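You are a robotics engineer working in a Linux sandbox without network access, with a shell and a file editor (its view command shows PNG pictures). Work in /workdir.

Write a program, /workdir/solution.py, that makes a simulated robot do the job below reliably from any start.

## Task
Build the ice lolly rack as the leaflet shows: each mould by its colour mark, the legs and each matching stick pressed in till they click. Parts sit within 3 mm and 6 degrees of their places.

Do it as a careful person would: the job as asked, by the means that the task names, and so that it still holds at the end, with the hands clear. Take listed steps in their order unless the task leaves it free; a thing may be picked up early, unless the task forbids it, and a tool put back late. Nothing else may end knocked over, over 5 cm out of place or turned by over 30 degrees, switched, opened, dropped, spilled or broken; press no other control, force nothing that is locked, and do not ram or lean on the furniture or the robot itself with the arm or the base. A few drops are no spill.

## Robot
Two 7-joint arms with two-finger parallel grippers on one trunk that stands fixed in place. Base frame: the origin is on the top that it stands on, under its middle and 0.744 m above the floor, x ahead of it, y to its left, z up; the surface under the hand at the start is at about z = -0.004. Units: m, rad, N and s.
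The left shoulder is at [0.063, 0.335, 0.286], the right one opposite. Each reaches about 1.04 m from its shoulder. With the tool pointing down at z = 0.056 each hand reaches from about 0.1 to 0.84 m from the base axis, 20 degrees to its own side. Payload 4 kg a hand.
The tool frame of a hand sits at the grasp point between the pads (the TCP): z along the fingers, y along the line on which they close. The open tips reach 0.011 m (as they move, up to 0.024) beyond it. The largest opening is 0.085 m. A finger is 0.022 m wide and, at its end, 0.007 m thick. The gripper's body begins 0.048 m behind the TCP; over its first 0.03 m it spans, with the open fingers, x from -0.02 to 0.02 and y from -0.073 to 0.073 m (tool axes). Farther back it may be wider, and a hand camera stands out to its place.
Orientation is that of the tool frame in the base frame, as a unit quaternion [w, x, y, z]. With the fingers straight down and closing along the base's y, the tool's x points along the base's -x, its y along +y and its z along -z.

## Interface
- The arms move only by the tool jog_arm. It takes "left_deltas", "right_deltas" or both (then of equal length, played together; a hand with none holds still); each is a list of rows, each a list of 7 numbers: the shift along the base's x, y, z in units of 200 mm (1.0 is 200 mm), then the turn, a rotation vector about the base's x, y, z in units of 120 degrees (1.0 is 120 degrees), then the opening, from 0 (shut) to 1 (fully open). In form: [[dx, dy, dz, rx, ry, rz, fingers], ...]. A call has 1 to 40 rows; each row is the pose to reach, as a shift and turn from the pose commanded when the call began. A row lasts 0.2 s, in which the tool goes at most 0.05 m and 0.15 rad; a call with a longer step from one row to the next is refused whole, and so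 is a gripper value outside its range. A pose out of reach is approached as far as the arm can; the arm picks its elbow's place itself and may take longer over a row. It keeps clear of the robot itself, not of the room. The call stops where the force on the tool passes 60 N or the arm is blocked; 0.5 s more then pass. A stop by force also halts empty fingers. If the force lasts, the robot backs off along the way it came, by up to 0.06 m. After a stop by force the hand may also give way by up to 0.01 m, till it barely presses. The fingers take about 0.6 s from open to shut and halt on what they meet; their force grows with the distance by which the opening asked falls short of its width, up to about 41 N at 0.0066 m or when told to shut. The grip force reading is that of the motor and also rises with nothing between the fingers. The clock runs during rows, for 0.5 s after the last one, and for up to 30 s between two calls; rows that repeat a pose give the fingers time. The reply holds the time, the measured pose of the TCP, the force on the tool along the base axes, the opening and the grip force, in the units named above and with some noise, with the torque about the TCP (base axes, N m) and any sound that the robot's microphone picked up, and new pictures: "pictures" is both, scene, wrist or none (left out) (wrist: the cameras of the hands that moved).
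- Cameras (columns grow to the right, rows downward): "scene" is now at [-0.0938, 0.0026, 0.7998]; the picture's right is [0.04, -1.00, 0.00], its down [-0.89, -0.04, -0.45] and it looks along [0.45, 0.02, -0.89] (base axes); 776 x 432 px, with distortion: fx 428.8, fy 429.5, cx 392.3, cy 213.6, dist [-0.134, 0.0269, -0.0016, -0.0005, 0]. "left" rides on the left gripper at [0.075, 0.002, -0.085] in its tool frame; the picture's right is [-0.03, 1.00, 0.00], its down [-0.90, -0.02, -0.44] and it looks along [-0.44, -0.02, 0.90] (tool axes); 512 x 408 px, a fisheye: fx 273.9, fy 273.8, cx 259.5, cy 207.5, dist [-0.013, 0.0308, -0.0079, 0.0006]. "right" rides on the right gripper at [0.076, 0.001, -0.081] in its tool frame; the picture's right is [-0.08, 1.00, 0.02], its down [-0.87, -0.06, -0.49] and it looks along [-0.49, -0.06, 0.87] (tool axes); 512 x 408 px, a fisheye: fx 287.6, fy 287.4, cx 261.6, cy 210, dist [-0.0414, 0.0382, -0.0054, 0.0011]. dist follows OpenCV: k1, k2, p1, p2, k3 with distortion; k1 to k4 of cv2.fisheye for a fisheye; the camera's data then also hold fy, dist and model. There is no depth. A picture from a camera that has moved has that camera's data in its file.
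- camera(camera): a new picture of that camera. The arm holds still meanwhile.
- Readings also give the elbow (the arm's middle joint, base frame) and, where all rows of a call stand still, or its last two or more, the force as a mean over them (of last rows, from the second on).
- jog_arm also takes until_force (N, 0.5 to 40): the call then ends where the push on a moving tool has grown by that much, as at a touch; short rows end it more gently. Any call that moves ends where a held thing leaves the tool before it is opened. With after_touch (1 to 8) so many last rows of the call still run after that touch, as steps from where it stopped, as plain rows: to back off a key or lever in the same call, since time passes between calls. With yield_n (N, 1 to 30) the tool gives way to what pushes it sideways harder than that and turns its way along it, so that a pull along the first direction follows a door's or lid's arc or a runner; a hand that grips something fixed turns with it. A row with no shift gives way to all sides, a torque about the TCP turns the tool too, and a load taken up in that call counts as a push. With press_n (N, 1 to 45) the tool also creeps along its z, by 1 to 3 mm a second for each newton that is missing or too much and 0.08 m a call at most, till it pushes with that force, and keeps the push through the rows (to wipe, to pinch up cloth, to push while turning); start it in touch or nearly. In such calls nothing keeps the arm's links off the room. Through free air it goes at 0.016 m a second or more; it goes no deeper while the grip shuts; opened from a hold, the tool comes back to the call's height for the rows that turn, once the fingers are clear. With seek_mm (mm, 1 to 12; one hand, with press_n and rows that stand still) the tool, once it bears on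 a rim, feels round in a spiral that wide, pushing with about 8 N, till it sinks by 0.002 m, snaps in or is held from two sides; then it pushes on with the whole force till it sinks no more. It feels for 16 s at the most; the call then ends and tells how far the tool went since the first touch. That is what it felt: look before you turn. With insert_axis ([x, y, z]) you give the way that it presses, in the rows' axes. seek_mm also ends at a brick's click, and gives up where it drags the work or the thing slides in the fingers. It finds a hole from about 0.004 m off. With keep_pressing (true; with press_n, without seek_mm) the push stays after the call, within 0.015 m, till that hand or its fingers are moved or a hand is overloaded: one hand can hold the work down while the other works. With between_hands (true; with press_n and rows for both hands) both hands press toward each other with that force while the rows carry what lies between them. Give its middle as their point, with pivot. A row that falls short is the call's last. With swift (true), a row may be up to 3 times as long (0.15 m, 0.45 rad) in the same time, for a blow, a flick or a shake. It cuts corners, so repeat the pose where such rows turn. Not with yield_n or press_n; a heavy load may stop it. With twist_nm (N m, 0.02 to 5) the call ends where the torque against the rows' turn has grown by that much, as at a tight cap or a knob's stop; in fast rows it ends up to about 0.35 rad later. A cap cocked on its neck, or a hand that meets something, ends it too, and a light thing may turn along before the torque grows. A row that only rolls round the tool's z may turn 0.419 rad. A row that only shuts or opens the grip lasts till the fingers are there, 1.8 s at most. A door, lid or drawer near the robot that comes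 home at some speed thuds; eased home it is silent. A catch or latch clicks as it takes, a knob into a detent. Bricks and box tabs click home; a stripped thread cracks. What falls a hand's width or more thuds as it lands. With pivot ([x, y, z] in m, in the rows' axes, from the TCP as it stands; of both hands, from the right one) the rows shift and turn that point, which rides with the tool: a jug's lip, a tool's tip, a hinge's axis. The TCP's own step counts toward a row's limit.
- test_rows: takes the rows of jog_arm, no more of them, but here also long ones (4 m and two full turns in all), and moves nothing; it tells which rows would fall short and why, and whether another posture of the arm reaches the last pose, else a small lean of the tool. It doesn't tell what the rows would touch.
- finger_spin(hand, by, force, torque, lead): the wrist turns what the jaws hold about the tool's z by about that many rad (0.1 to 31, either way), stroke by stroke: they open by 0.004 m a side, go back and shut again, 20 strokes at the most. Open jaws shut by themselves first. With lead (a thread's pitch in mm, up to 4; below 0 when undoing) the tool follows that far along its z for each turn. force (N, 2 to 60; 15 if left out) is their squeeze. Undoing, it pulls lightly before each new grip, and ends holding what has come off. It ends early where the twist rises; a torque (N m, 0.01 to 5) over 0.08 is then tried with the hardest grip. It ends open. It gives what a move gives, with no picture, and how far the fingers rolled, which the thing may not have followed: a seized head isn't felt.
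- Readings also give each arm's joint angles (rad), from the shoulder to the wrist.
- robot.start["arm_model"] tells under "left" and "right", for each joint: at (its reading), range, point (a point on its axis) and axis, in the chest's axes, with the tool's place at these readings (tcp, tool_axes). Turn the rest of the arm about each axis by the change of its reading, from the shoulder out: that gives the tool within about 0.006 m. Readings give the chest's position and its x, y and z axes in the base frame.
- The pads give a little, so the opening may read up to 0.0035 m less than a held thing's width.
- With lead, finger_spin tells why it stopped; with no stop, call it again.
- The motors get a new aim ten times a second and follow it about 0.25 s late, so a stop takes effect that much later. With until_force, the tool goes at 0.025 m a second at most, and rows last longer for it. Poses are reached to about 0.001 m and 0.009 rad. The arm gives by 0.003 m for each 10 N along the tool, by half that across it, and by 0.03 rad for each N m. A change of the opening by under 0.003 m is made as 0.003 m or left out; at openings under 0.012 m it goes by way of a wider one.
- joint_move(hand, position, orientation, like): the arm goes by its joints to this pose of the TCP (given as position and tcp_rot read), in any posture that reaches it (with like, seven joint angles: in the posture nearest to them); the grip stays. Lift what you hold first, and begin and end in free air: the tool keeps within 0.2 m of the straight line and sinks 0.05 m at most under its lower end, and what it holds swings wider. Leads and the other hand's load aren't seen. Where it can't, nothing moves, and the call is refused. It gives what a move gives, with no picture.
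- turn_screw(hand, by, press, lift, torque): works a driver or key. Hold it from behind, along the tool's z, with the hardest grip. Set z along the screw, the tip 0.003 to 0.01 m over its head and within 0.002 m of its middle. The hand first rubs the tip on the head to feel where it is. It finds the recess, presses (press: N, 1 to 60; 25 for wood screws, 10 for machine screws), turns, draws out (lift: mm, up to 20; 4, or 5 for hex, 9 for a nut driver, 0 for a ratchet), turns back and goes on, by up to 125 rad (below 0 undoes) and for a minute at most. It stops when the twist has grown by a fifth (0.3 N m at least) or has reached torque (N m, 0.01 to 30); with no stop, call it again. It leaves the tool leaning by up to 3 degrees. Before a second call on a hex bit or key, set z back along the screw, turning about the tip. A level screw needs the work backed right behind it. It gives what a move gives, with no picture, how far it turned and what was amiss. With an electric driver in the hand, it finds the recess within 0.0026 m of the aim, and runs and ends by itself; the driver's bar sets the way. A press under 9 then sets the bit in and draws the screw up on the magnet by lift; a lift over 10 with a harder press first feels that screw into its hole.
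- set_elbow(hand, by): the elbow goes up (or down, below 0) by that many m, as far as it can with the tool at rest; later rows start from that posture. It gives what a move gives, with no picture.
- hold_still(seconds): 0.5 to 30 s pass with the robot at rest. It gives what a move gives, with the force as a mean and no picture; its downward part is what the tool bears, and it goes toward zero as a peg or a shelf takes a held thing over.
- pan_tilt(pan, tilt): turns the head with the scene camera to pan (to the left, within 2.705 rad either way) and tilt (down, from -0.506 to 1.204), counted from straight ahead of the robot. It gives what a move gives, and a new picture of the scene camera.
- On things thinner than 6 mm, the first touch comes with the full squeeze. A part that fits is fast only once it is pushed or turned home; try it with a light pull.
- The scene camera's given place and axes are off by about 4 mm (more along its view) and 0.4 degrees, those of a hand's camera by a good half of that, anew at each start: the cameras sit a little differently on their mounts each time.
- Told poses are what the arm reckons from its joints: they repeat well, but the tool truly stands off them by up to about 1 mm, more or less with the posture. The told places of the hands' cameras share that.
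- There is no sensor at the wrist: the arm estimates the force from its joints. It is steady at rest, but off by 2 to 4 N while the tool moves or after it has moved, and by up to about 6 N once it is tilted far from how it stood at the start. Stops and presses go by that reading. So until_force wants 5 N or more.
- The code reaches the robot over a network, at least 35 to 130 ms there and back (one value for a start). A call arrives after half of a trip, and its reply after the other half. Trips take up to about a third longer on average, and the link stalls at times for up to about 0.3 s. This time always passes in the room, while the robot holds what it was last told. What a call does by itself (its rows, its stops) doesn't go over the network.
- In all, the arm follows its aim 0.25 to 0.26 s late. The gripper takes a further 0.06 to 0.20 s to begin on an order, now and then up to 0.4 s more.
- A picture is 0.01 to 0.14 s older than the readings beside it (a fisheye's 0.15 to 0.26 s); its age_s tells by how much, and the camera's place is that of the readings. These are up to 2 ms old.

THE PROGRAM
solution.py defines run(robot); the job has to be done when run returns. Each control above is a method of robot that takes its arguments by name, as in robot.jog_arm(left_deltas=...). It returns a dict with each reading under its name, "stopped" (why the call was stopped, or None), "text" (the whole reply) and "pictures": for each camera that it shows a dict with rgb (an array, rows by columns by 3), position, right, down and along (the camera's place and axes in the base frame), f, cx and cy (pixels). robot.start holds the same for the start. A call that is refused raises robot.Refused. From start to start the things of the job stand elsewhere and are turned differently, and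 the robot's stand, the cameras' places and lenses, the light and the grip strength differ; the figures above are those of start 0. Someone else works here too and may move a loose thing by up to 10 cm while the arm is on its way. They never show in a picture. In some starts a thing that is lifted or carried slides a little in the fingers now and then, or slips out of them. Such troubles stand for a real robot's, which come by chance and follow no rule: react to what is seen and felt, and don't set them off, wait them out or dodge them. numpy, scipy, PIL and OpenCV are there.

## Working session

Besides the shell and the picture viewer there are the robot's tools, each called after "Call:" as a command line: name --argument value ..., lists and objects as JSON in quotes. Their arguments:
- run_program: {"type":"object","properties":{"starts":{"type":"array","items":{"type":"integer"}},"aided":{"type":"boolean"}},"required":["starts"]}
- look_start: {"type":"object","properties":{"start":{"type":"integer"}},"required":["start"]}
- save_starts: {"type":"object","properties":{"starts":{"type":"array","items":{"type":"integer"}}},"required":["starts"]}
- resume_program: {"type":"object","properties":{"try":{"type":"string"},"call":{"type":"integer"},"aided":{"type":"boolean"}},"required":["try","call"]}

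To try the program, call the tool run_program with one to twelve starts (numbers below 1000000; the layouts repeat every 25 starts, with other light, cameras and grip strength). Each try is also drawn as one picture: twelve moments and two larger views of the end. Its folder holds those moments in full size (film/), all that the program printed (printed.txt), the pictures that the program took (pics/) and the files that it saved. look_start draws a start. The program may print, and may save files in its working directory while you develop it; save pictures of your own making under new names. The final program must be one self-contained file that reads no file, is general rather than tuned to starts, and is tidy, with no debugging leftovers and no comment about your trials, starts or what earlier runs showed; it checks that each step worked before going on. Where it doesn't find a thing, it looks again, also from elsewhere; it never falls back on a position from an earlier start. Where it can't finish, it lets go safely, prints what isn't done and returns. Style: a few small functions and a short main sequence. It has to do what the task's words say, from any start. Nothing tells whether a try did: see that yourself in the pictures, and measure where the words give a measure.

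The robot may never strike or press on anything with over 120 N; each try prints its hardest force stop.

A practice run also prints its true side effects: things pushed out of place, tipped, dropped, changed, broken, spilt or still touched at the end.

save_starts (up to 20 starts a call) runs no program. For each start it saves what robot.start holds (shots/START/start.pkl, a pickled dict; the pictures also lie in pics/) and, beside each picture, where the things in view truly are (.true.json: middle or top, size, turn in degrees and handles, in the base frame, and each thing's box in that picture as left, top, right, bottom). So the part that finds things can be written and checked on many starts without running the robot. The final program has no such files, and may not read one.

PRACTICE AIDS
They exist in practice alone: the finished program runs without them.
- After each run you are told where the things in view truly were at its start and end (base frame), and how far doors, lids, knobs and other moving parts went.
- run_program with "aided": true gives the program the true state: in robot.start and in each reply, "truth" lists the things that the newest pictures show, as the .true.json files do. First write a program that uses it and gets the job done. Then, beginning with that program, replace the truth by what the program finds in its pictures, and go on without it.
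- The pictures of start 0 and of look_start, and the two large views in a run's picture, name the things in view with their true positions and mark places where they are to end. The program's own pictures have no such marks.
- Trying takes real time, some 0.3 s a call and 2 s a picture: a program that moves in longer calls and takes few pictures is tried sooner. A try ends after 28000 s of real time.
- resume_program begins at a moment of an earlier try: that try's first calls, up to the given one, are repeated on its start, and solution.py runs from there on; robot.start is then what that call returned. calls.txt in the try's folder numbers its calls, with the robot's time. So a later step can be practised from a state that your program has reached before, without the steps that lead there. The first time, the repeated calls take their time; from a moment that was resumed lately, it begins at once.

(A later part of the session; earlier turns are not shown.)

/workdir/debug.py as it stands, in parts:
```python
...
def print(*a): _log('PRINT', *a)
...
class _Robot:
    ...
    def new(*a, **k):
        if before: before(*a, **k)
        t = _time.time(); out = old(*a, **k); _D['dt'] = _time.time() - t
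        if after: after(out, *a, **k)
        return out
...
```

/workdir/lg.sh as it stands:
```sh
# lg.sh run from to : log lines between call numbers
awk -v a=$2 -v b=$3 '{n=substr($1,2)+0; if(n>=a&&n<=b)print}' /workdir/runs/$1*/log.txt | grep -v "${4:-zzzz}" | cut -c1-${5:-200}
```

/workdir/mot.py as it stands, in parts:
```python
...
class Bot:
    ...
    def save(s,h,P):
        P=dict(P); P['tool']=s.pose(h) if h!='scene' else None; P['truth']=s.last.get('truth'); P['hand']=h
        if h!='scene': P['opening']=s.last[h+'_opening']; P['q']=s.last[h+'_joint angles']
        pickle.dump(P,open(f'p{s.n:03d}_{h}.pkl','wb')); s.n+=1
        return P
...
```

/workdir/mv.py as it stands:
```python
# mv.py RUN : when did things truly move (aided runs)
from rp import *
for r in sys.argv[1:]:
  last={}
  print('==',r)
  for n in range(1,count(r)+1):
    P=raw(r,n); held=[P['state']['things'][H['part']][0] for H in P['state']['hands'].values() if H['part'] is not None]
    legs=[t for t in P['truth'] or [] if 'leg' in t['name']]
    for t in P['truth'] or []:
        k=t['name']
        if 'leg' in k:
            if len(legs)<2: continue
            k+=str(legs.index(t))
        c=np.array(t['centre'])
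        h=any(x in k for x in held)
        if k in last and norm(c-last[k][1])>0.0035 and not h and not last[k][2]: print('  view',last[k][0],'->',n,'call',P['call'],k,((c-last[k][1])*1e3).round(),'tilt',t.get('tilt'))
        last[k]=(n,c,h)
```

```bash
cd /workdir && cat p7_*.py; cat debug.py; cat rp.py
```

```text
# ---------------------------------------------------------------- the job

TRIES = 10
MEETING = np.array([0.44, -0.19, 0.39])     # where one hand passes a part to the other


def still_there(scene, part, views):
    tilt = part.look.tilt / 3 if part.stands else 0.05
    return scene.check(part, views, (0.005, 0.005, 0.001, tilt, tilt, 0.15))


def inspect(scene, part):
    """Takes a close look at a part from two sides, and searches for it if it is not there."""
    if part.frame is not None:
        grip, at = best_grip(scene, part, scene.free_hands), part.frame[:3, 3]
        if grip.hand:
            twist = grip.hand.posture(grip.tool)[1]
            views = [scene.look_at(grip.hand, at, twist - np.copysign(off, twist), 0) for off in (1.5, 0)]
            if still_there(scene, part, views):
                return
    scene.search(part)


def grasp(part, grip):
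    """Comes down on the part, shuts the fingers and checks that they have it."""
    hand = grip.hand
    part.tried.append(grip.tool)
    hand.clicked = False
    hand.set_jaws(grip.width + PLAY)
    if hand.feel(grip.tool) > 6 * MM:
        raise Failed(f"something is in the way to the {part.name}")
    if hand.reply["stopped"]:
        hand.go(raised(hand.aim, 1.5 * MM))
    hand.set_jaws(0)
    if not max(2 * MM, part.stands * grip.width / 2) < hand.opening < grip.width + 8 * MM:
        hand.set_jaws(grip.width + PLAY)
        raise Failed(f"the fingers missed the {part.name}")
    hand.part, hand.hold = part, inv(hand.tool) @ part.frame
    hand.purpose = grip.purpose if abs(hand.opening - grip.width) < 4 * MM else "carry"
    if hand.purpose != "carry":
        hand.hold = squared(hand.hold)


def draw_out(hand, goal):
    """Lifts the held part a little and takes it to that pose; lets go if it is caught."""
    part = hand.part
    tools = [between(raised(part.frame, SKIM), goal, share) @ inv(hand.hold) for share in np.linspace(0, 1, 5)]
    hand.follow(tools, 4 * MM, until_force=10)
    if apart(part.frame, goal) > 6 * MM:
        hand.release()
        raise Failed(f"the {part.name} is caught")


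def pick(scene, part):
    """Takes a part from the table after a close look at it; gives the hand that has it."""
    inspect(scene, part)
    grip = chosen_grip(scene, part)
    hand, lean = grip.hand, part.frame[:3, 2] * (1, 1, 0) * part.stands
    hover = hand.overhead(grip.tool, scene.table + HOVER)
    scene.approach(hand, pose(lean * apart(hover, grip.tool)) @ hover)
    grasp(part, grip)
    if not part.stands:
        draw_out(hand, grip.out @ part.frame)
    if not part.wedged:
        hand.follow([raised(hand.aim, 0.07)], 0.015)
        hand.rise()
    return hand


def resting_pose(scene, hand):
    """The tool's pose that sets its part on a free place; what lies is turned to suit the left hand."""
    part = hand.part
    if part is scene.plate:
        return part.tried[-1]
    spot = scene.free_spot(part, [hand] if part.stands else [hand, scene.left])
    low, high = part.corners.min(0), part.corners.max(0)
    outward = bearing(spot - scene.left.shoulder) - bearing(part.frame[:, 2])
    centred = pose(-np.append((low + high)[:2] / 2, low[2])) @ hand.aim
    return min((level(spot, outward + turn) @ centred for turn in (0, -1.5, 1.5)),
               key=lambda tool: hand.strain(tool) + crowding(scene, raised(tool, 5 * MM), hand.opening))


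def lay_down(scene, hand):
    """Puts down what the hand holds, and looks how it has come to rest."""
    part, tool = hand.part, resting_pose(scene, hand)
    scene.approach(hand, raised(tool, 0.03))
    hand.feel(raised(tool, -3 * MM if part.stands else 3 * MM))
    hand.release()
    scene.search(part)


def take_over(scene, part):
    """The right hand takes the upright part from the left one, and backs away with it or without."""
    left, right = scene.hands
    right.travel(raised(chosen_grip(scene, part).tool, 0.07))
    try:
        if not still_there(scene, part, [right.look()]):
            raise Failed(f"the {part.name} has turned in the fingers")
        grip = chosen_grip(scene, part)
        right.go(raised(grip.tool, 0.05))
        grasp(part, grip)
        left.part = None
        left.set_jaws(left.opening + 0.02)
    finally:
        clear = raised(right.aim, 0 if right.part else max(0, MEETING[2] + 0.08 - right.aim[2, 3]))
        right.go(clear, pose(np.append(left.tool[:2, 2], 0) * 0.12) @ clear)


def hand_over(scene):
    """The left hand turns its part upright for the right one; if that fails, the part is to be laid down."""
    left, right = scene.hands
    outward, upright = bearing(MEETING - left.shoulder), inv(left.hold)
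    ready = downward(apply(level(MEETING, outward), (-0.14, 0, -0.06)), outward)
    offered = level(MEETING, outward) @ pose(turn=(0.25, 0, 0)) @ level((0, 0, 0), -bearing(upright[:, 2])) @ upright
    if right.part:
        lay_down(scene, right)
    left.purpose, right.jaws = "carry", OPEN
    right.travel(downward(right.shoulder + (0.25, 0, 0.2), 0))
    left.travel(ready)
    try:
        left.tip(offered)
        take_over(scene, left.part)
    finally:
        left.tip(ready)


def holder(scene, part):
    return next((hand for hand in scene.hands if hand.part is part), None)


def fetch(scene, part):
    """Gets a part into a hand so that it can be seated; gives that hand."""
    for _ in range(7):
        hand = holder(scene, part)
        if hand is None:
            pick(scene, part)
        elif hand.purpose == "seat":
            return hand
        elif hand.purpose == "pass":
            hand_over(scene)
        else:
            lay_down(scene, hand)
    raise Failed(f"the {part.name} cannot be stood up")


def line_up(scene, hand):
    """Holds the part beside its place and looks at both, then over it; gives the tool's pose that seats it."""
    part, above = hand.part, hand.part.entry + 0.03
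    tool = seating_pose(hand, part, hand.hold)
    scene.approach(hand, moved_to(tool, apply(level(tool[:3, 3], bearing(tool[:, 0])), (-0.03, 0.022, above))))
    views = [hand.look()]
    if part not in scene.legs:      # seen edge-on, a leg does not show how it sits in the fingers
        scene.check(part, views, (0.0007, 0.0003, 0.006, 0, part.look.tilt, 0), hand.tool[:3, :3])
        hand.hold = inv(hand.tool) @ part.frame
    if not scene.check(part.anchor, views, NUDGED) and part is not scene.plate:
        scene.find_rack()
    tool = seating_pose(hand, part, hand.hold)
    scene.approach(hand, raised(tool, above))
    return tool


def leaning(hand, tool, end, lean, along, height, across=0):
    """The tool's pose that leans the leg to one end; at offsets of 0, that corner is a little way into the socket."""
    half, _, foot = -hand.part.bulk.points.min(0)
    pivot = hand.hold @ pose((end * half, 0, 6 * MM - foot))
    return tool @ pivot @ pose((end * along, across, hand.part.entry - 6 * MM + height), (0, end * lean, 0)) @ inv(pivot)


def slot_in(hand, tool):
    """Rubs one corner of the leg across the socket till it drops in, slides it to the end and rights the leg."""
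    end = min((1, -1), key=lambda end: hand.strain(leaning(hand, tool, end, 0.3, 0, 0)))
    corner_at = partial(leaning, hand, tool, end, 0.3, -0.01)
    across, *strokes = np.arange(4, -9, -1.5) * MM
    hand.go(corner_at(0.035, across))
    height = hand.feel(corner_at(-4 * MM, across), 0.04) - 4 * MM
    if height > -2 * MM:
        if not any(hand.rub(corner_at(height - 2.5 * MM, stroke)) < 1.2 * MM for stroke in strokes):
            raise Failed("the leg does not go in")
        height, across = height - 6 * MM, apply(inv(tool @ hand.hold) @ hand.part.frame, (0, 0, -0.1))[1]
        hand.feel(corner_at(height, across))
    for lean, along in ((0.15, -6 * MM), (0.15, 1.5 * MM), (0, 1.5 * MM)):
        hand.follow([leaning(hand, tool, end, lean, along, height, across)], 1.5 * MM, until_force=12)
    if tilt_of(hand.part.frame) > 0.03 and not hand.clicked:
        raise Failed("the leg jams")


def lower_in(hand, tool):
    """Lowers the held part into its place; where it bears on a rim, feels round for the way in."""
    part = hand.part
    short = hand.feel(raised(tool, -0.012), 0.054 if part.clicks else 0.026) - 0.012
    if short < -0.01 and not hand.clicked:
        raise Failed(f"nothing bears the {part.name}")
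    on_rim = not (hand.clicked or 0.018 < short < 0.05) if part.clicks else short > 6 * MM
    if on_rim:
        hand.press(10, seek_mm=5)
    if hand.tool[2, 3] - tool[2, 3] > max(part.entry - 0.015, 6 * MM):
        raise Failed(f"the {part.name} does not go in")


def press_home(hand):
    """Presses harder and harder till the part clicks, and eases off."""
    for force in (18, 30, 45):
        if not hand.clicked:
            hand.press(force)
    hand.press(1)


def sits_well(scene, hand, part):
    """Looks whether a part that does not click stands square in its place."""
    hand.jaws = OPEN
    hand.go(hand.overhead(hand.aim, scene.table + HOVER))
    views, tilt = [hand.look()], part.look.tilt / 3
    if part.anchor is scene.plate:
        scene.check(part.anchor, views, NUDGED)
    seen = scene.check(part, views, (0.003, 0.003, 0.1 * tilt, tilt, tilt, 0.1))
    shift, turn = change(part.place, part.frame)
    return seen and norm(shift) < 5 * MM and abs(wrap(turn[2], np.pi)) < 0.08 and tilt_of(part.frame) < 0.03


def build_in(scene, part):
    """Fetches a part, puts it in its place, lets go and checks that it sits."""
    if part is scene.plate:
        scene.find_rack()
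    hand = fetch(scene, part)
    if scene.covered(part):
        fetch(scene, scene.plate)
    part.offers += 1
    if part.offers % 2 == 0:        # should it not go in this time either, it is to be taken anew
        hand.purpose = "carry"
    if part.wedged:
        hand.press(10, seek_mm=5)
    else:
        (slot_in if part in scene.legs else lower_in)(hand, line_up(scene, hand))
    if part.clicks:
        press_home(hand)
    part.built, part.frame = hand.clicked, part.place
    hand.release()
    part.built = hand.clicked if part.clicks else sits_well(scene, hand, part)
    if not part.built:
        raise Failed(f"the {part.name} did not go home")


def hemmed_in(scene, part, piece):
    """Whether a loose part lies where that piece goes, or would be hard to take afterwards."""
    gap = part.gap(piece.bulk, piece.place)
    if not 8 * MM < gap < 0.08:
        return gap < 0.08
    before = best_grip(scene, part, scene.hands)
    scene.things.append(replace(piece, frame=piece.place))
    after = best_grip(scene, part, scene.hands)
    scene.things.pop()
    return after.cost > max(before.cost + 0.5, 3.5)


def in_way(scene, part, piece):
    """Whether a loose part has to be moved before that piece is lifted and built in."""
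    caught = part.stands and piece is scene.plate and piece.frame is not None and any(
        part.gap(piece.bulk, raised(piece.frame, by)) < 3 * MM for by in np.arange(0, 0.1, 0.02))
    return caught or hemmed_in(scene, part, scene.site if part.stands or piece is scene.plate else piece)


def make_room(scene, piece):
    """Moves away what is in the way of a leg or the plate."""
    for part in scene.moulds + scene.sticks:
        if holder(scene, part):
            lay_down(scene, holder(scene, part))
        elif part.frame is not None and in_way(scene, part, scene.plate if scene.covered(piece) else piece):
            if best_grip(scene, part, scene.free_hands).hand:
                lay_down(scene, pick(scene, part))


def attempt(scene, step, *arguments, done=lambda: False):
    """Does a step, and does it again where it fails."""
    for remaining in reversed(range(TRIES)):
        try:
            for hand in scene.hands:
                hand.rise()
            return None if done() else step(scene, *arguments)
        except (Failed, scene.left.robot.Refused) as trouble:
            if not remaining:
                raise
            print(f"{trouble}; trying again")


def withdraw(scene, hand):
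    """Puts down what the hand still holds, at a free place or else right below, and lifts it clear."""
    with suppress(Failed, hand.robot.Refused):
        if hand.part:
            lay_down(scene, hand)
    with suppress(Failed, hand.robot.Refused):
        if hand.part:
            hand.feel(raised(hand.aim, scene.table - hand.part.corners[:, 2].min()))
            hand.release()
        hand.rise()


def run(robot):
    scene = Scene(robot)
    try:
        attempt(scene, Scene.survey)
        for part in scene.parts:
            if not scene.plate.built:
                attempt(scene, make_room, part)
            attempt(scene, build_in, part, done=lambda: part.built)
    except (Failed, robot.Refused) as trouble:
        missing = [part.name for part in scene.parts if not part.built]
        print(f"stopped, as {trouble}; not built in: {', '.join(missing) or 'any part'}")
    for hand in scene.hands:
        withdraw(scene, hand)
# ======== debug wrapper
import pickle as _pk, time as _time, traceback as _tb, sys as _sys
np.set_printoptions(suppress=True, precision=4, linewidth=200)
_D = {'n': 0, 'calls': 0, 'truth': {}, 'clock': 0, 'scene': None}
def _log(*a):
    with open('log.txt', 'a') as f: _print(f"[{_D['calls']} {_D['clock']:.0f}]", *a, file=f)
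_print = print
def print(*a): _log('PRINT', *a)
def _p(F): return 'None' if F is None else f"({F[0,3]*1e3:.1f},{F[1,3]*1e3:.1f},{F[2,3]*1e3:.1f} yaw {np.degrees(bearing(F[:,0])):.1f} tilt {np.degrees(tilt_of(F)):.1f})"
def _err(thing, F=None):
    F = thing.frame if F is None else F
    if F is None: return ''
    pts = thing.bulk.points; c = apply(F, (pts.min(0) + pts.max(0)) / 2)
    ts = [t for t in _D['truth'].values() if thing.name in t['name']]
    if not ts: return ''
    t = min(ts, key=lambda t: norm(c - t['centre']))
    return f"err {((c - t['centre']) * 1e3).round(1)} dyaw {wrap(np.degrees(bearing(F[:,0])) - t.get('turn', t.get('yaw', 0)), 90):.1f} truetilt {t.get('tilt')} age {_D['n'] - t['n']}"
class _Robot:
    def __init__(s, r): s._r = r; s.start = r.start; s.Refused = r.Refused; _D['last'] = r.start
    def __getattr__(s, name):
        def call(**kw):
            try: rep = getattr(s._r, name)(**kw)
            except s.Refused as e: _log('   REFUSED', name, str(e)[:200], _D['last'][kw.get('hand', 'left') + '_joint angles']); raise
            _D['calls'] += 1; _D['clock'] = rep.get('clock', 0)
            if rep.get('truth'):
                if any('leg' in t['name'] for t in rep['truth']):
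                    new = [t for t in rep['truth'] if 'leg' in t['name']]
                    if len(new) == 2: _D['truth'] = {k: t for k, t in _D['truth'].items() if 'leg' not in t['name']}
                for t in rep['truth']: _D['truth'][t['name'], round(t['centre'][1], 2) if 'leg' in t['name'] else 0] = dict(t, n=_D['n'] + 1)
            h = kw.get('hand') or ('left' if 'left_deltas' in kw else 'right')
            opts = {k: v for k, v in kw.items() if 'deltas' not in k and k not in ('pictures', 'insert_axis')}
            if name == 'set_elbow': _log('   set_elbow', h, _D['last'][h + '_elbow'], '->', rep[h + '_elbow'], np.subtract(rep[h + '_position'], _D['last'][h + '_position']) * 1e3, rep['stopped'])
            elif name == 'joint_move': _log('   joint_move', h, _D['last'][h + '_joint angles'], '->', rep[h + '_joint angles'], (np.subtract(rep[h + '_position'], kw['position']) * 1e3).round(1), rep['stopped'])
            elif opts or rep.get('stopped') or rep.get('heard'):
                _log('  ', h, opts, 'pos', rep[h + '_position'], 'F', rep[h + '_ft_force'], 'open', rep[h + '_opening'], 'heard', rep.get('heard'), str(rep.get('stopped')).split('): ')[-1].split('; the comm')[0].replace('the force on the tool changed by as much as was asked', 'TOUCH'))
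            if h == 'right' and _D['scene'] and rep['right_elbow'][1] < _D['scene'].middle[1] - 0.53: _log('   ELBOW', rep['right_elbow'], _D['scene'].middle)
            _D['last'] = rep
            return rep
        return call
def _wrap(owner, name, after=None, before=None):
    g = globals(); old = getattr(owner, name) if owner else g[name]
    def new(*a, **k):
        if before: before(*a, **k)
        t = _time.time(); out = old(*a, **k); _D['dt'] = _time.time() - t
        if after: after(out, *a, **k)
        return out
    setattr(owner, name, new) if owner else g.__setitem__(name, new)
def _state():
    sc = _D['scene']
    return dict(sockets=[114 * np.sign(l.seat[0, 3]) for l in sc.legs], things=[(t.name, t.frame, t.built) for t in sc.things], table=sc.table, middle=sc.middle, size=_D.get('size'),
                hands={h.name: dict(error=h.camera_error, part=sc.things.index(h.part) if h.part else None, hold=h.hold, grip=h.jaws, purpose=h.purpose, aim=h.aim) for h in sc.hands})
def _looked(view, hand):
    P = dict(hand.reply['pictures'][hand.name]); P['rgb'] = cv2.imencode('.png', P['rgb'])[1]
    P.update(tool=hand.tool, opening=hand.opening, hand=hand.name, truth=hand.reply.get('truth'), state=_state(), call=_D['calls'])
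    _D['n'] += 1; view.n = _D['n']; _pk.dump(P, open(f"v{_D['n']:03d}.pkl", 'wb'))
    _log('  view', _D['n'], hand.name, _p(hand.tool))
_wrap(Hand, 'look', _looked)
_wrap(Hand, 'calibrate', lambda o, h, v: _log('calib', h.name, h.camera_error * 1e3))
def _played(ok, hand, frames, **k):
    if not ok and _sys._getframe(2).f_code.co_name != 'rub' and not k.get('until_force') and not k.get('press_n'): _log('   SHORT', hand.name, 'want', _p(frames[-1]), 'got', _p(hand.tool), hand.reply[hand.name + '_joint angles'], [l for l in hand.reply['text'].split('\n') if not l.startswith(('left_', 'right_', 'chest', 'clock', 'head'))])
_wrap(Hand, 'play', _played)
_wrap(Hand, 'rub', lambda o, h, g: _log('   rub', round(o * 1e3, 1)))
_wrap(Scene, 'find_rack', before=lambda sc: _log('FIND_RACK'))
_wrap(Hand, 'feel', lambda o, *a: _log('  feel left', round(o * 1e3, 1)))
_wrap(Scene, '__init__', lambda o, s, r: _D.update(scene=s))
_wrap(Scene, 'measure_base', lambda o, s, *a: (_D.update(size=o), _log('base', o, _p(s.base.frame), 'table', s.table)))
_wrap(Scene, 'map_ground', lambda o, s, *a: _pk.dump((s.bare, s.spots), open('ground.pkl', 'wb')))
def _fitted(m, shape, frame, views, *a, **k):
    who = _sys._getframe(2).f_code.co_name
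    if who in ('recognise', '<listcomp>', 'calibrate', 'best_of', 'measure_base') or not _D['scene']: return
    if who == 'check': who = _sys._getframe(3).f_code.co_name
    if who == 'still_there': who = _sys._getframe(4).f_code.co_name
    th = [t for t in _D['scene'].things if shape in [l.shape for l in (t.look, t.fallen, t.close) if l]]
    d, r = change(frame, m.frame)
    _log('  fit', who, th[0].name if th else '?', f'sup {m.support:.2f} seen {m.seen:.0f}', 'moved', (d * 1e3).round(1), np.degrees(r).round(1), _err(th[0], m.frame) if th else '')
_wrap(None, 'fit', _fitted)
_wrap(None, 'recognise', lambda m, look, *a: [_log('  recognise', th.name, 'FALLEN' * (look is th.fallen), f"sup {m.support:.2f} seen {m.seen:.0f}", _p(m.frame), _err(th, m.frame), f"{_D['dt']:.1f}s") for th in _D['scene'].things if look is th.look or look is th.fallen])
_wrap(None, 'best_grip', lambda g, sc, part, *a: _log('  grip', part.name, 'NONE') if g.hand is None else _log('  grip', part.name, g.hand.name, _p(g.tool), f"w {g.width*1e3:.1f} cost {g.cost:.2f} crowd {crowding(sc, g.tool, g.width):.2f} out {(change(g.tool,g.out@g.tool)[0][:2]*1e3).round()} {np.degrees(bearing(g.out[:,0])):.0f} {g.purpose} at {(apply(inv(part.frame) @ g.tool, (0, 0, .024)) * 1e3).round()} {_D['dt']:.1f}s"))
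_wrap(None, 'grasp', lambda o, part, g: _log('  grasped', part.name, g.hand.opening, 'expected', round(g.width, 4)))
for _n in ('build_in', 'hand_over', 'lay_down', 'line_up', 'make_room'):
    _wrap(None, _n, before=lambda sc, *a, _n=_n: _log(_n.upper(), *[getattr(x, 'name', x) for x in a]))
_run = run
def run(robot):
    try: _run(_Robot(robot))
    except Exception: _log(_tb.format_exc()); _print('CRASH')
    _log('END')
from dev import *
import _all
class Fake:
    start=pickle.load(open('/workdir/shots/0/start.pkl','rb'))
def rundir(r): return sorted(glob.glob(f'/workdir/runs/*{r}' if 'start' in str(r) else f'/workdir/runs/*_start{r}/ground.pkl'))[-1].replace('/ground.pkl','')
def raw(r,n): return pickle.load(open(f'{rundir(r)}/v{n:03d}.pkl','rb'))
def count(r): return len(glob.glob(rundir(r)+'/v*.pkl'))
def getview(r,n):
    P=raw(r,n); P['rgb']=cv2.imdecode(P['rgb'],1); v=View(P,P['tool'],P['opening']); v.P=P; v.n=n
    e=raw(r,min(count(r),max(n,6)))['state']['hands'][P['hand']]['error']; v.frame=pose(-v.tool[:3,:3]@e)@v.told; return v
def getviews(r,a,b): return [getview(r,n) for n in range(a,b+1)]
def scene_at(r,n):
    st=raw(r,n)['state']; sc=Scene(Fake); sc.table,sc.middle=st['table'],st['middle']; size=sc.size=st['size']
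    sc.base=make_base(size); sc.base.frame=st['things'][0][1]
    sc.stand,plate=make_stand(size),make_plate(size,sc.base)
    sc.legs=[make_leg(size,sc.base,k) for k in st.get('sockets',SOCKETS)]; sc.moulds=[make_mould(size,plate,c) for c in HUES]; sc.sticks=[make_stick(size,m,c) for m,c in zip(sc.moulds,HUES)]
    sc.plate, sc.site = plate, make_site(size, sc.base)
    sc.things=[sc.base,make_leaflet(),sc.stand]+sc.parts
    for t,(name,F,inr) in zip(sc.things,st['things']):
        assert t.name==name; t.frame=F
        t.built=inr
    for h in sc.hands:
        H=st['hands'][h.name]; h.aim=H['aim']; h.hold=H['hold']; h.part=None if H['part'] is None else sc.things[H['part']]
    sc.room = level(sc.things[1].frame[:3, 3], bearing(sc.things[1].frame[:, 0]))
    if os.path.exists(rundir(r)+'/ground.pkl'): sc.bare,sc.spots=pickle.load(open(rundir(r)+'/ground.pkl','rb'))
    sc.get=lambda n:[t for t in sc.things if t.name==n][0]
    return sc
def pf(F): return 'None' if F is None else f"({F[0,3]*1e3:.1f},{F[1,3]*1e3:.1f},{F[2,3]*1e3:.1f} yaw {np.degrees(bearing(F[:,0])):.1f} tilt {np.degrees(tilt_of(F)):.1f})"
if __name__=='__main__':
    # rp.py run scale cols n1 n2 ... [name filter]
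    r=sys.argv[1]; scale=float(sys.argv[2]); cols=int(sys.argv[3]); ns=[int(a) for a in sys.argv[4:] if a.isdigit()]; names=[a for a in sys.argv[4:] if not a.isdigit()]
    ims=[]
    for n in ns:
        v=getview(r,n); items=[]
        if names:
            sc=scene_at(r,n) if len(v.P['state']['things'])>5 and v.P['state']['things'][2][1] is not None else scene_at(r,18) if count(r)>17 else pickle.load(open(f'sv/{r[-3:]}.pkl','rb')); sc.screened([v],*[t for t in sc.others() if any(k in t.name or k=='all' for k in names)]); items=[((t.look if t.stands else t.fallen or t.look).shape,t.frame) for t in sc.others() if any(k in t.name or k=='all' for k in names)]
        ims.append(label(draw(v,items,scale)[::-1,::-1],n))
    sheet(ims,cols)
def crop(v,items,at,half=60,scale=4,gain=130):
    i=draw(v,items,scale,gain); u,w=(v.project(np.array(at))*scale).astype(int); h=int(half*scale)
    i=cv2.copyMakeBorder(i,h,h,h,h,cv2.BORDER_CONSTANT); u=np.clip(u,0,512*scale-1); w=np.clip(w,0,408*scale-1); return i[int(w):int(w)+2*h,int(u):int(u)+2*h][::-1,::-1]
def truth_of(v,name):
    ts=[t for t in v.P['truth'] or [] if name in t['name']]; return ts[0] if ts else None
```

```bash
cd /workdir && sed -n 66,170p p1_core.py
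```

```text
def bearing(vector):
    return np.arctan2(vector[1], vector[0])


def tilt_of(frame):
    return np.arccos(np.clip(frame[2, 2], -1, 1))


def change(start, end):
    """The shift and the turn that lead from one pose to the other."""
    return end[:3, 3] - start[:3, 3], Rotation.from_matrix(end[:3, :3] @ start[:3, :3].T).as_rotvec()


def between(start, end, share):
    shift, turn = change(start, end)
    return moved_to(pose(turn=turn * share) @ start, start[:3, 3] + shift * share)


def apart(one, other):
    return norm(one[:3, 3] - other[:3, 3])


def around(at, reach):
    return [(middle - reach, middle + reach) for middle in at[:2]]


# ---------------------------------------------------------------- shapes, given in mm

def ring(length, width, z, at=(0, 0), radius=0):
    """Corners of a level, rounded rectangle, counter-clockwise."""
    corners = []
    for quarter, (sx, sy) in enumerate(((1, 1), (-1, 1), (-1, -1), (1, -1))):
        for angle in (quarter + np.linspace(0, 1, 4 if radius else 1)) * np.pi / 2:
            corners.append((at[0] + sx * (length / 2 - radius) + radius * np.cos(angle),
                            at[1] + sy * (width / 2 - radius) + radius * np.sin(angle), z))
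    return np.array(corners)


def oval(length, width, *heights):
    """Corners of a level, squarish ellipse at each of the heights."""
    angles = np.linspace(0, 2 * np.pi, 20, endpoint=False)
    circle = np.column_stack([np.cos(angles), np.sin(angles)])
    corners = circle / norm(circle, 3, axis=1, keepdims=True) * (length / 2, width / 2)
    return np.array([(x, y, z) for z in heights for x, y in corners])


def box(length, width, bottom, top, at=(0, 0)):
    return np.vstack([ring(length, width, z, at) for z in (bottom, top)])


def edge_samples(start, end, face, other_face, outward):
    """Rows of: a point on the edge, its direction, the two faces' normals, the way out."""
    count = int(np.ceil(norm(end - start) / (3 * MM)))
    direction = unit(end - start)
    return [(start + (end - start) * (k + 0.5) / count, direction, face, other_face, outward) for k in range(count)]


class Solid:
    """A convex body."""

    def __init__(self, corners):
        self.hull = ConvexHull(corners)
        planes = np.unique(self.hull.equations.round(6), axis=0)
        self.normals, self.offsets = planes[:, :3], planes[:, 3:]

    def distance(self, points):
        return (self.normals @ points.T + self.offsets).max(0)

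    def hit(self, eye, rays, grown=0.0):
        """How far each ray goes till it enters the body; inf if it misses."""
        slope = self.normals @ rays.T + 1e-12
        reach = (grown - self.offsets - self.normals @ eye[:, None]) / slope
        enter = np.where(slope < 0, reach, 0).max(0)
        return np.where((0 < enter) & (enter < np.where(slope > 0, reach, np.inf).min(0)), enter, np.inf)

    def edges(self):
        hull, rows = self.hull, []
        for face, neighbours in enumerate(hull.neighbors):
            for corner, other in enumerate(neighbours):
                a, b = hull.equations[[face, other], :3]
                if face < other and a @ b < 0.999:
                    rows += edge_samples(*hull.points[np.delete(hull.simplices[face], corner)], a, b, unit(a + b))
        return rows


class Shape:
    """Convex bodies, and the rims of bright level faces (holes run clockwise)."""

    def __init__(self, scale, bodies=(), rims=()):
        self.solids = [Solid(corners * scale * MM) for corners in bodies]
        up = np.array([0, 0, 1.0])
        groups = [[row for rim in rims for a, b in zip(rim, np.roll(rim, -1, 0))
                   for row in edge_samples(a * scale * MM, b * scale * MM, up, -up, unit(np.cross(b - a, up)))]]
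        groups += [solid.edges() for solid in self.solids]
        self.samples = np.array(sum(groups, []))
        self.owner = np.repeat(np.arange(len(groups)) - 1, [len(group) for group in groups])
        self.radius = norm(self.samples[:, 0], axis=1).max()

    @cached_property
    def points(self):
        return np.vstack([self.samples[::3, 0]] + [solid.hull.points for solid in self.solids])

    def distance(self, points):
        return np.min([solid.distance(points) for solid in self.solids], axis=0)
```

```bash
cd /workdir && sh lg.sh 028_start300 60 215 "rub|joint_move|SHORT" 170 | grep -v "recognise.*\(mould\|stick\)" | head -120
```

```text
[63 115]   view 13 right (304.8,-524.1,212.0 yaw -115.9 tilt 179.9)
[67 121]   view 14 right (438.4,-510.0,212.3 yaw -58.6 tilt 179.9)
[71 127]   view 15 right (505.9,-401.0,211.9 yaw -1.0 tilt 179.7)
[75 133]   view 16 right (444.1,-281.5,212.0 yaw 56.2 tilt 179.8)
[79 139]   view 17 right (310.0,-269.2,212.1 yaw 113.4 tilt 179.9)
[79 139] base 1.0706608582330939 (344.9,-77.1,16.6 yaw -83.1 tilt 0.0) table -0.004801183541474338
[79 139]   recognise plate  sup 0.88 seen 768 (238.1,-272.3,14.4 yaw -76.9 tilt 3.3) err [ 0.1  0.2 -1. ] dyaw 0.1 truetilt 3 age 0 18.3s
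[79 139]   recognise leg  sup 0.74 seen 94 (250.8,255.4,95.2 yaw -64.6 tilt 0.0) err [ 0.8 -1.6  1. ] dyaw -0.6 truetilt 0 age 0 4.4s
[79 139]   recognise leg  sup 0.75 seen 94 (243.7,186.7,95.3 yaw 5.9 tilt 0.0) err [-0.3 -1.3  1.2] dyaw -0.1 truetilt 0 age 0 4.1s
[80 170] MAKE_ROOM leg
[80 170]   grip purple mould right (414.5,-264.7,118.9 yaw 8.1 tilt 179.9) w 27.8 cost 0.06 crowd 0.00 out [0. 0.] 0 seat at [ -0.  -0. -15.] 0.0s
[80 170]   grip purple mould right (414.5,-264.7,118.9 yaw 8.1 tilt 179.9) w 27.8 cost 0.06 crowd 0.00 out [0. 0.] 0 seat at [ -0.  -0. -15.] 0.0s
[80 170]   grip pink mould right (497.5,-254.9,118.2 yaw -6.3 tilt 179.9) w 27.8 cost 0.07 crowd 0.00 out [0. 0.] 0 seat at [  0.  -0. -15.] 0.0s
[80 170]   grip pink mould right (497.5,-254.9,118.2 yaw -6.3 tilt 179.9) w 27.8 cost 0.07 crowd 0.00 out [0. 0.] 0 seat at [  0.  -0. -15.] 0.0s
[80 170]   grip pink stick left (310.5,106.2,28.0 yaw 10.4 tilt 180.0) w 59.9 cost 2.47 crowd 0.00 out [-40.   0.] -0 carry at [  0. -15.   4.] 1.2s
[80 170]   grip pink stick right (299.3,104.1,51.3 yaw 100.4 tilt 160.0) w 8.6 cost 3.96 crowd 0.29 out [-40.   0.] -0 carry at [-0.  9. -1.] 4.3s
[80 170]   grip pink stick left (310.5,106.2,28.0 yaw 10.4 tilt 180.0) w 59.9 cost 2.47 crowd 0.00 out [-40.   0.] -0 carry at [  0. -15.   4.] 1.1s
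[80 170]   grip pink stick left (310.5,106.2,28.0 yaw 10.4 tilt 180.0) w 59.9 cost 2.47 crowd 0.00 out [-40.   0.] -0 carry at [  0. -15.   4.] 1.2s
[86 190]   view 18 left (309.5,105.6,210.3 yaw -75.5 tilt 179.7)
[91 198]   view 19 left (309.6,106.1,210.5 yaw 10.0 tilt 179.8)
[91 198]   fit inspect pink stick sup 0.73 seen 116 moved [-1.  -0.1 -0. ] [-0.9  1.4  0.1] 
[91 198]   grip pink stick left (304.7,105.1,27.5 yaw 10.7 tilt 180.0) w 59.9 cost 2.55 crowd 0.03 out [-50.  -0.] -0 carry at [  0. -14.   9.] 1.2s
[94 209]    left {'until_force': 8} pos [0.305, 0.1055, 0.0451] F [-0.5, -0.2, 0.8] open 0.0703 heard None None
[95 213]    left {'until_force': 6} pos [0.305, 0.1055, 0.0274] F [-0.7, -0.8, 0.4] open 0.0703 heard None None
[95 213]   feel left 0.5
[96 215]   grasped pink stick 0.0595 expected 0.0599
[97 219]    left {'until_force': 10} pos [0.255, 0.1049, 0.0417] F [1.5, -0.1, 0.1] open 0.0595 heard None None
[99 223] LAY_DOWN left
[103 231]    left {'until_force': 8} pos [0.4718, 0.4908, 0.0452] F [-0.6, 0.3, 0.9] open 0.0595 heard None None
[104 236]    left {'until_force': 6} pos [0.4718, 0.4921, 0.0267] F [-0.3, -0.2, 0.0] open 0.0595 heard None None
[104 236]   feel left 0.5
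[110 244]   view 20 left (483.7,429.6,210.4 yaw -80.0 tilt 179.8)
[114 253]    joint_move left [-0.002, 0.476, 0.661, 1.339, -0.288, 1.421, 0.047] -> [-0.396, 0.438, 0.014, 1.316, -0.003, 1.393, -0.194] [0.1 0.2 0.2] None
[116 255]   view 21 left (507.6,520.4,209.9 yaw 34.6 tilt 179.8)
[121 264]   view 22 left (421.8,519.3,210.2 yaw 149.0 tilt 179.9)
[121 264]   grip orange stick left (441.3,61.3,26.5 yaw -56.3 tilt 154.8) w 61.9 cost 3.10 crowd 0.02 out [0. 0.] 0 carry at [ -5. -14.  18.] 1.4s
[121 264]   grip orange stick left (441.3,61.3,26.5 yaw -56.3 tilt 154.8) w 61.9 cost 3.10 crowd 0.02 out [0. 0.] 0 carry at [ -5. -14.  18.] 1.5s
[126 274]   view 23 left (456.1,64.2,210.5 yaw 30.7 tilt 179.8)
[130 282]    joint_move left [0.258, 0.469, -0.541, 1.34, 0.241, 1.396, 0.164] -> [0.579, 0.414, -0.016, 1.356, 0.007, 1.37, 0.367] [-0.1 -0.1 -0.3] None
[132 284]   view 24 left (456.0,64.0,210.3 yaw -55.0 tilt 179.9)
[132 284]   fit inspect orange stick sup 0.75 seen 150 moved [-0.4 -0.2  0.3] [-0.9 -0.5  0.3] err [ 0.  -0.5  0.4] dyaw 32.1 truetilt 78 age 0
[132 284]   grip orange stick left (435.3,53.9,24.5 yaw -116.2 tilt 167.4) w 61.0 cost 3.07 crowd 0.09 out [0. 0.] 0 carry at [  6. -16.  15.] 0.7s
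[136 298]    left {'until_force': 8} pos [0.4353, 0.054, 0.043] F [0.3, 0.3, 0.3] open 0.0711 heard None None
[137 303]    left {'until_force': 6} pos [0.4353, 0.0534, 0.0246] F [0.2, 0.0, 0.4] open 0.0711 heard None None
[137 303]   feel left 0.5
[138 304]   grasped orange stick 0.0592 expected 0.061
[139 307]    left {'until_force': 10} pos [0.4352, 0.0532, 0.0385] F [-0.4, -0.4, -0.3] open 0.0592 heard None None
[141 310] LAY_DOWN left
[145 319]    left {'until_force': 8} pos [0.3884, 0.4423, 0.0448] F [0.8, -0.3, 0.8] open 0.0592 heard None None
[146 324]    left {'until_force': 6} pos [0.3886, 0.4423, 0.0272] F [0.5, -0.2, 0.4] open 0.0592 heard None None
[146 324]   feel left 0.5
[153 335]   view 25 left (370.8,397.3,210.0 yaw -89.7 tilt 179.9)
[158 343]   view 26 left (424.8,482.6,210.5 yaw 25.4 tilt 179.8)
[163 352]   view 27 left (324.4,496.1,210.5 yaw 139.8 tilt 179.9)
[164 353] BUILD_IN leg
[164 353]   grip leg right (239.6,186.2,93.5 yaw 5.9 tilt 170.3) w 6.4 cost 1.47 crowd 0.00 out [0. 0.] 0 seat at [ -0.   0. -26.] 0.2s
[170 368]    joint_move right [0.939, 0.667, -0.621, 1.042, 0.37, 1.534, 0.127] -> [1.213, 0.595, -0.024, 1.054, 0.012, 1.494, 0.367] [ 0.2 -0.   0.5] None
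[172 370]   view 28 right (243.6,187.0,209.8 yaw 91.7 tilt 179.9)
[177 378]   view 29 right (244.0,186.7,210.4 yaw 5.3 tilt 179.8)
[177 378]   fit inspect leg sup 0.80 seen 94 moved [0.1 1.1 0.3] [0.  0.  0.2] err [-0.2 -0.2  1.5] dyaw 0.1 truetilt 0 age 0
[177 378]   grip leg right (239.7,187.3,93.7 yaw 6.1 tilt 170.3) w 6.4 cost 1.48 crowd 0.00 out [0. 0.] 0 seat at [ -0.   0. -26.] 0.1s
[180 386]    right {'until_force': 8} pos [0.2396, 0.1873, 0.1117] F [0.1, -1.0, -1.4] open 0.0168 heard None None
[181 391]    right {'until_force': 6} pos [0.2394, 0.1871, 0.0934] F [-0.9, -0.1, 0.5] open 0.0168 heard None None
[181 391]   feel left 0.5
[182 393]   grasped leg 0.0063 expected 0.0064
[184 396]   grip plate left (238.1,-270.7,42.5 yaw -76.9 tilt 176.7) w 6.4 cost 0.80 crowd 0.17 out [0. 0.] 0 seat at [ 0. -0.  4.] 0.0s
[186 402]    right {} pos [0.3305, -0.4969, 0.3298] F [-0.4, -0.1, -0.2] open 0.0 heard thud the held thing left the tool
[186 402] PRINT the leg slipped out of the fingers; trying again
[186 402] BUILD_IN leg
[186 402]   grip leg right (334.7,-496.9,327.7 yaw -0.2 tilt 170.5) w 6.4 cost 0.09 crowd 0.01 out [0. 0.] 0 seat at [  0.  -0. -27.] 0.0s
[188 410]    joint_move right [1.152, -0.07, 1.672, 1.81, 0.068, 1.326, -0.248] -> [-0.391, 0.031, 0.176, 1.785, -0.012, 1.326, -0.182] [-0.2 -0.7  0.2] None
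[191 414]   view 30 right (335.0,-496.8,310.0 yaw -86.2 tilt 179.8)
[195 420]   view 31 right (335.5,-496.9,310.2 yaw -0.3 tilt 179.8)
[195 420]   fit inspect leg sup 0.19 seen 66 moved [-2.3 -1.7  0.4] [ 0.  -0.   4.5] err [215.3   5.  226.8] dyaw 1.3 truetilt 163 age 1
[199 427]   view 32 right (289.7,-528.6,310.1 yaw -137.4 tilt 179.6)
[203 434]   view 33 right (389.8,-516.6,309.9 yaw -23.0 tilt 180.0)
[207 441]   view 34 right (333.5,-436.9,310.5 yaw 91.6 tilt 179.7)
[207 441]   recognise leg  sup 0.26 seen 94 (276.3,-339.3,96.1 yaw 12.9 tilt 0.0) err [165.3 164.7  -9. ] dyaw 9.9 truetilt 163 age 4 0.2s
[207 441]   recognise leg FALLEN sup 0.56 seen 154 (327.0,-428.1,9.6 yaw -172.4 tilt 160.2) err [217.7  62.4 -17.6] dyaw 4.6 truetilt 163 age 4 7.3s
[207 441]   grip leg right (282.9,-459.5,21.9 yaw 37.3 tilt 142.2) w 48.9 cost 5.44 crowd 0.08 out [0. 0.] 0 carry at [ 35. -19.   0.] 1.5s
[212 464]    right {'until_force': 8} pos [0.283, -0.4597, 0.0395] F [-0.1, 1.7, -1.6] open 0.0592 heard None None
[212 464]    ELBOW [0.0412, -0.6308, 0.5801] [ 0.3449 -0.0771 -0.0048]
[213 466]    right {'until_force': 6} pos [0.2831, -0.4593, 0.0358] F [0.9, 1.0, 0.9] open 0.0592 heard None TOUCH
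[213 466]    ELBOW [0.009, -0.644, 0.5609] [ 0.3449 -0.0771 -0.0048]
[214 468]    right {'until_force': 6} pos [0.2826, -0.4588, 0.0356] F [1.3, 1.0, 1.7] open 0.0592 heard None TOUCH
[214 468]    ELBOW [0.0087, -0.645, 0.56] [ 0.3449 -0.0771 -0.0048]
[214 468]   feel left 13.7
[214 468] PRINT something is in the way to the leg; trying again
[215 470] BUILD_IN leg
[215 470]   grip leg right (282.9,-459.5,21.9 yaw -142.7 tilt 142.2) w 48.9 cost 5.52 crowd 0.08 out [0. 0.] 0 carry at [ 35. -19.   0.] 1.4s
```

```bash
cd /workdir && sh lg.sh 028_start300 215 420 "rub|joint_move|SHORT|ELBOW|until_force|view" 170 | head -70; python mv.py 028_start300; ls runs/028_start300/film | head -20; ls runs/028_start300 | head -20
```

```text
[215 470] BUILD_IN leg
[215 470]   grip leg right (282.9,-459.5,21.9 yaw -142.7 tilt 142.2) w 48.9 cost 5.52 crowd 0.08 out [0. 0.] 0 carry at [ 35. -19.   0.] 1.4s
[218 481]    joint_move right [-1.923, -0.115, -1.405, 1.892, -0.115, 1.269, -0.262] -> [-0.396, -0.035, -0.03, 1.92, -0.007, 1.255, -0.447] [-0.1 -0.3 -0.1] None
[220 483]   view 35 right (326.6,-427.9,210.9 yaw -46.7 tilt 179.9)
[225 491]   view 36 right (327.1,-428.2,210.3 yaw -132.4 tilt 179.8)
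[225 491]   fit inspect leg sup 0.32 seen 152 moved [-2.1  0.5  0.1] [-2.1  4.1  0.4] err [218.4  64.3 -17.3] dyaw 4.9 truetilt 163 age 6
[229 496]   view 37 right (286.3,-471.7,210.4 yaw -132.8 tilt 179.8)
[234 504]   view 38 right (384.0,-446.7,210.2 yaw -18.2 tilt 179.9)
[239 512]   view 39 right (320.2,-368.6,210.4 yaw 96.3 tilt 179.8)
[239 512]   recognise leg  sup 0.23 seen 94 (268.2,-308.8,95.8 yaw 13.1 tilt 0.0) err [157.2 195.2  -9.4] dyaw 10.1 truetilt 163 age 9 0.2s
[239 512]   recognise leg FALLEN sup 0.47 seen 88 (233.0,-311.2,14.6 yaw -75.9 tilt 90.3) err [160.9 202.5 -50.1] dyaw 11.1 truetilt 163 age 9 6.2s
[239 512]   grip leg NONE
[239 512] PRINT there is no room to take the leg; trying again
[240 520] BUILD_IN leg
[240 520]   grip leg NONE
[245 531]   view 40 right (298.1,-386.1,210.3 yaw -91.9 tilt 180.0)
[250 539]   view 41 right (298.4,-285.6,210.7 yaw 22.7 tilt 179.8)
[255 548]   view 42 right (277.4,-225.6,210.2 yaw 137.5 tilt 179.9)
[255 548]   recognise leg  sup 0.40 seen 94 (286.6,-442.8,89.4 yaw 7.3 tilt 0.0) err [175.6  61.2 -15.8] dyaw 4.3 truetilt 163 age 12 0.2s
[255 548]   recognise leg FALLEN sup 0.46 seen 157 (318.0,-431.2,8.4 yaw 7.2 tilt 149.6) err [203.9  92.8 -22. ] dyaw 4.2 truetilt 163 age 12 6.0s
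[262 568]   view 43 left (293.8,122.4,210.4 yaw -120.4 tilt 179.7)
[266 574]   view 44 left (427.8,118.1,210.0 yaw -63.3 tilt 179.9)
[270 580]   view 45 left (504.1,228.4,210.3 yaw -6.2 tilt 179.6)
[274 586]   view 46 left (451.9,351.9,210.5 yaw 51.0 tilt 179.9)
[278 592]   view 47 left (320.0,375.9,210.4 yaw 108.7 tilt 179.7)
[285 606]   view 48 right (252.8,-480.7,210.1 yaw -143.5 tilt 179.9)
[289 612]   view 49 right (372.0,-518.0,210.6 yaw -86.4 tilt 179.7)
[292 617]    joint_move right [-0.503, 0.361, -0.283, 1.454, 0.105, 1.34, -0.29] -> [-0.302, 0.346, 0.009, 1.459, -0.002, 1.339, -0.194] [-0.1  0.1 -0.3] None
[294 619]   view 50 right (487.1,-465.0,210.4 yaw -28.9 tilt 179.9)
[298 625]   view 51 right (488.0,-330.5,210.5 yaw 28.4 tilt 179.9)
[302 632]   view 52 right (375.5,-256.9,210.3 yaw 85.5 tilt 179.7)
[302 632]   recognise leg  sup 0.35 seen 88 (583.9,447.7,93.0 yaw 6.7 tilt 0.0) err [333.9 190.7  -1.1] dyaw -19.3 truetilt 0 age 22 1.6s
[302 632]   recognise leg FALLEN sup 0.49 seen 132 (365.3,383.8,11.5 yaw 7.9 tilt 164.9) err [111.5 136.5  -3.8] dyaw -18.1 truetilt 0 age 22 67.9s
[302 632]   grip leg NONE
[302 632] PRINT there is no room to take the leg; trying again
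[303 663] BUILD_IN leg
[303 663]   grip leg NONE
[310 676]   view 53 left (361.5,324.1,210.8 yaw -93.1 tilt 179.7)
[315 685]   view 54 left (421.0,405.9,210.2 yaw 21.4 tilt 180.0)
[320 693]   view 55 left (322.7,425.2,210.0 yaw 135.7 tilt 179.9)
[320 693]   recognise leg  sup 0.21 seen 69 (255.9,504.6,95.8 yaw 6.9 tilt 0.0) err [  5.9 247.6   1.6] dyaw -19.1 truetilt 0 age 25 0.2s
[320 693]   recognise leg FALLEN sup 0.75 seen 40 (422.7,283.3,28.4 yaw 7.0 tilt 74.8) err [168.2  64.8 -36.2] dyaw -19.0 truetilt 0 age 25 6.2s
[320 693]   grip leg NONE
[320 693] PRINT there is no room to take the leg; trying again
[321 702] BUILD_IN leg
[321 702]   grip leg NONE
[326 714]   view 56 left (377.5,244.1,210.5 yaw -138.5 tilt 179.9)
[329 721]    joint_move left [0.941, 0.218, 0.902, 1.712, -0.175, 1.299, 1.491] -> [0.237, 0.169, 0.028, 1.695, -0.002, 1.276, 1.278] [-0.  -0.  -0.1] None
[332 726]   view 57 left (477.1,259.0,210.8 yaw -24.2 tilt 179.8)
[337 734]   view 58 left (421.9,343.1,209.8 yaw 90.3 tilt 179.8)
[337 734]   recognise leg  sup 0.26 seen 94 (488.5,231.1,95.6 yaw -83.4 tilt 0.0) err [238.5 -25.9   1.4] dyaw -19.4 truetilt 0 age 28 0.2s
[337 734]   recognise leg FALLEN sup 0.74 seen 39 (428.1,283.9,29.2 yaw 11.3 tilt 87.1) err [171.3  66.5 -26.9] dyaw -14.7 truetilt 0 age 28 5.9s
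[337 734]   grip leg NONE
[337 734] PRINT there is no room to take the leg; trying again
[338 743] BUILD_IN leg
[338 743]   grip leg NONE
[343 754]   view 59 left (403.7,229.5,210.1 yaw -114.7 tilt 179.8)
[348 762]   view 60 left (488.1,284.2,210.2 yaw -0.1 tilt 179.8)
[353 770]   view 61 left (402.8,338.7,210.5 yaw 114.5 tilt 179.9)
[353 770]   recognise leg  sup 0.26 seen 94 (285.4,386.9,91.7 yaw 6.8 tilt 0.0) err [ 35.4 129.9  -2.5] dyaw -19.2 truetilt 0 age 31 0.2s
[353 770]   recognise leg FALLEN sup 0.70 seen 40 (429.7,284.2,28.4 yaw 10.5 tilt 90.7) err [172.1  66.6 -25.1] dyaw -15.5 truetilt 0 age 31 5.7s
[353 770]   grip leg NONE
[353 770] PRINT there is no room to take the leg; trying again
[354 779] BUILD_IN leg
[354 779]   grip leg NONE
[359 791]   view 62 left (388.3,240.7,210.3 yaw -133.6 tilt 179.8)
[364 799]   view 63 left (486.9,265.0,209.8 yaw -19.1 tilt 179.8)
[367 806]    joint_move left [0.689, 0.272, 0.812, 1.641, -0.202, 1.316, -0.447] -> [0.099, 0.234, 0.038, 1.613, -0.007, 1.302, -0.663] [0.2 0.2 0.3] None
[370 811]   view 64 left (423.7,344.0,210.3 yaw 95.4 tilt 179.7)
[370 811]   recognise leg  sup 0.30 seen 94 (282.1,223.5,95.9 yaw -64.5 tilt 0.0) err [ 32.1 -33.5   1.7] dyaw -0.5 truetilt 0 age 34 0.2s
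== 028_start300
  view 24 -> 25 call 153 orange stick [-98. 391.   5.] tilt 106
00_0s.png
01_42s.png
02_65s.png
03_102s.png
04_126s.png
05_213s.png
06_264s.png
07_369s.png
08_464s.png
09_663s.png
10_783s.png
11_892s.png
calls.txt
film
film.png
ground.pkl
log.txt
pics
printed.txt
solution.py
v001.pkl
v002.pkl
v003.pkl
v004.pkl
v005.pkl
v006.pkl
v007.pkl
v008.pkl
v009.pkl
v010.pkl
v011.pkl
v012.pkl
```

```bash
cd /workdir && python - <<'E'
from PIL import Image
ims=[Image.open(f'runs/028_start300/film/{n}') for n in ('07_369s.png','08_464s.png','09_663s.png','11_892s.png')]
w,h=ims[0].size; print(w,h)
S=Image.new('RGB',(2*w,2*h))
for k,i in enumerate(ims): S.paste(i,((k%2)*w,(k//2)*h))
S.thumbnail((1500,1100)); S.save('v/a.png')
E
python rp.py 028_start300 0.9 3 31 32 33 34 48 52
```

```text
640 400
```

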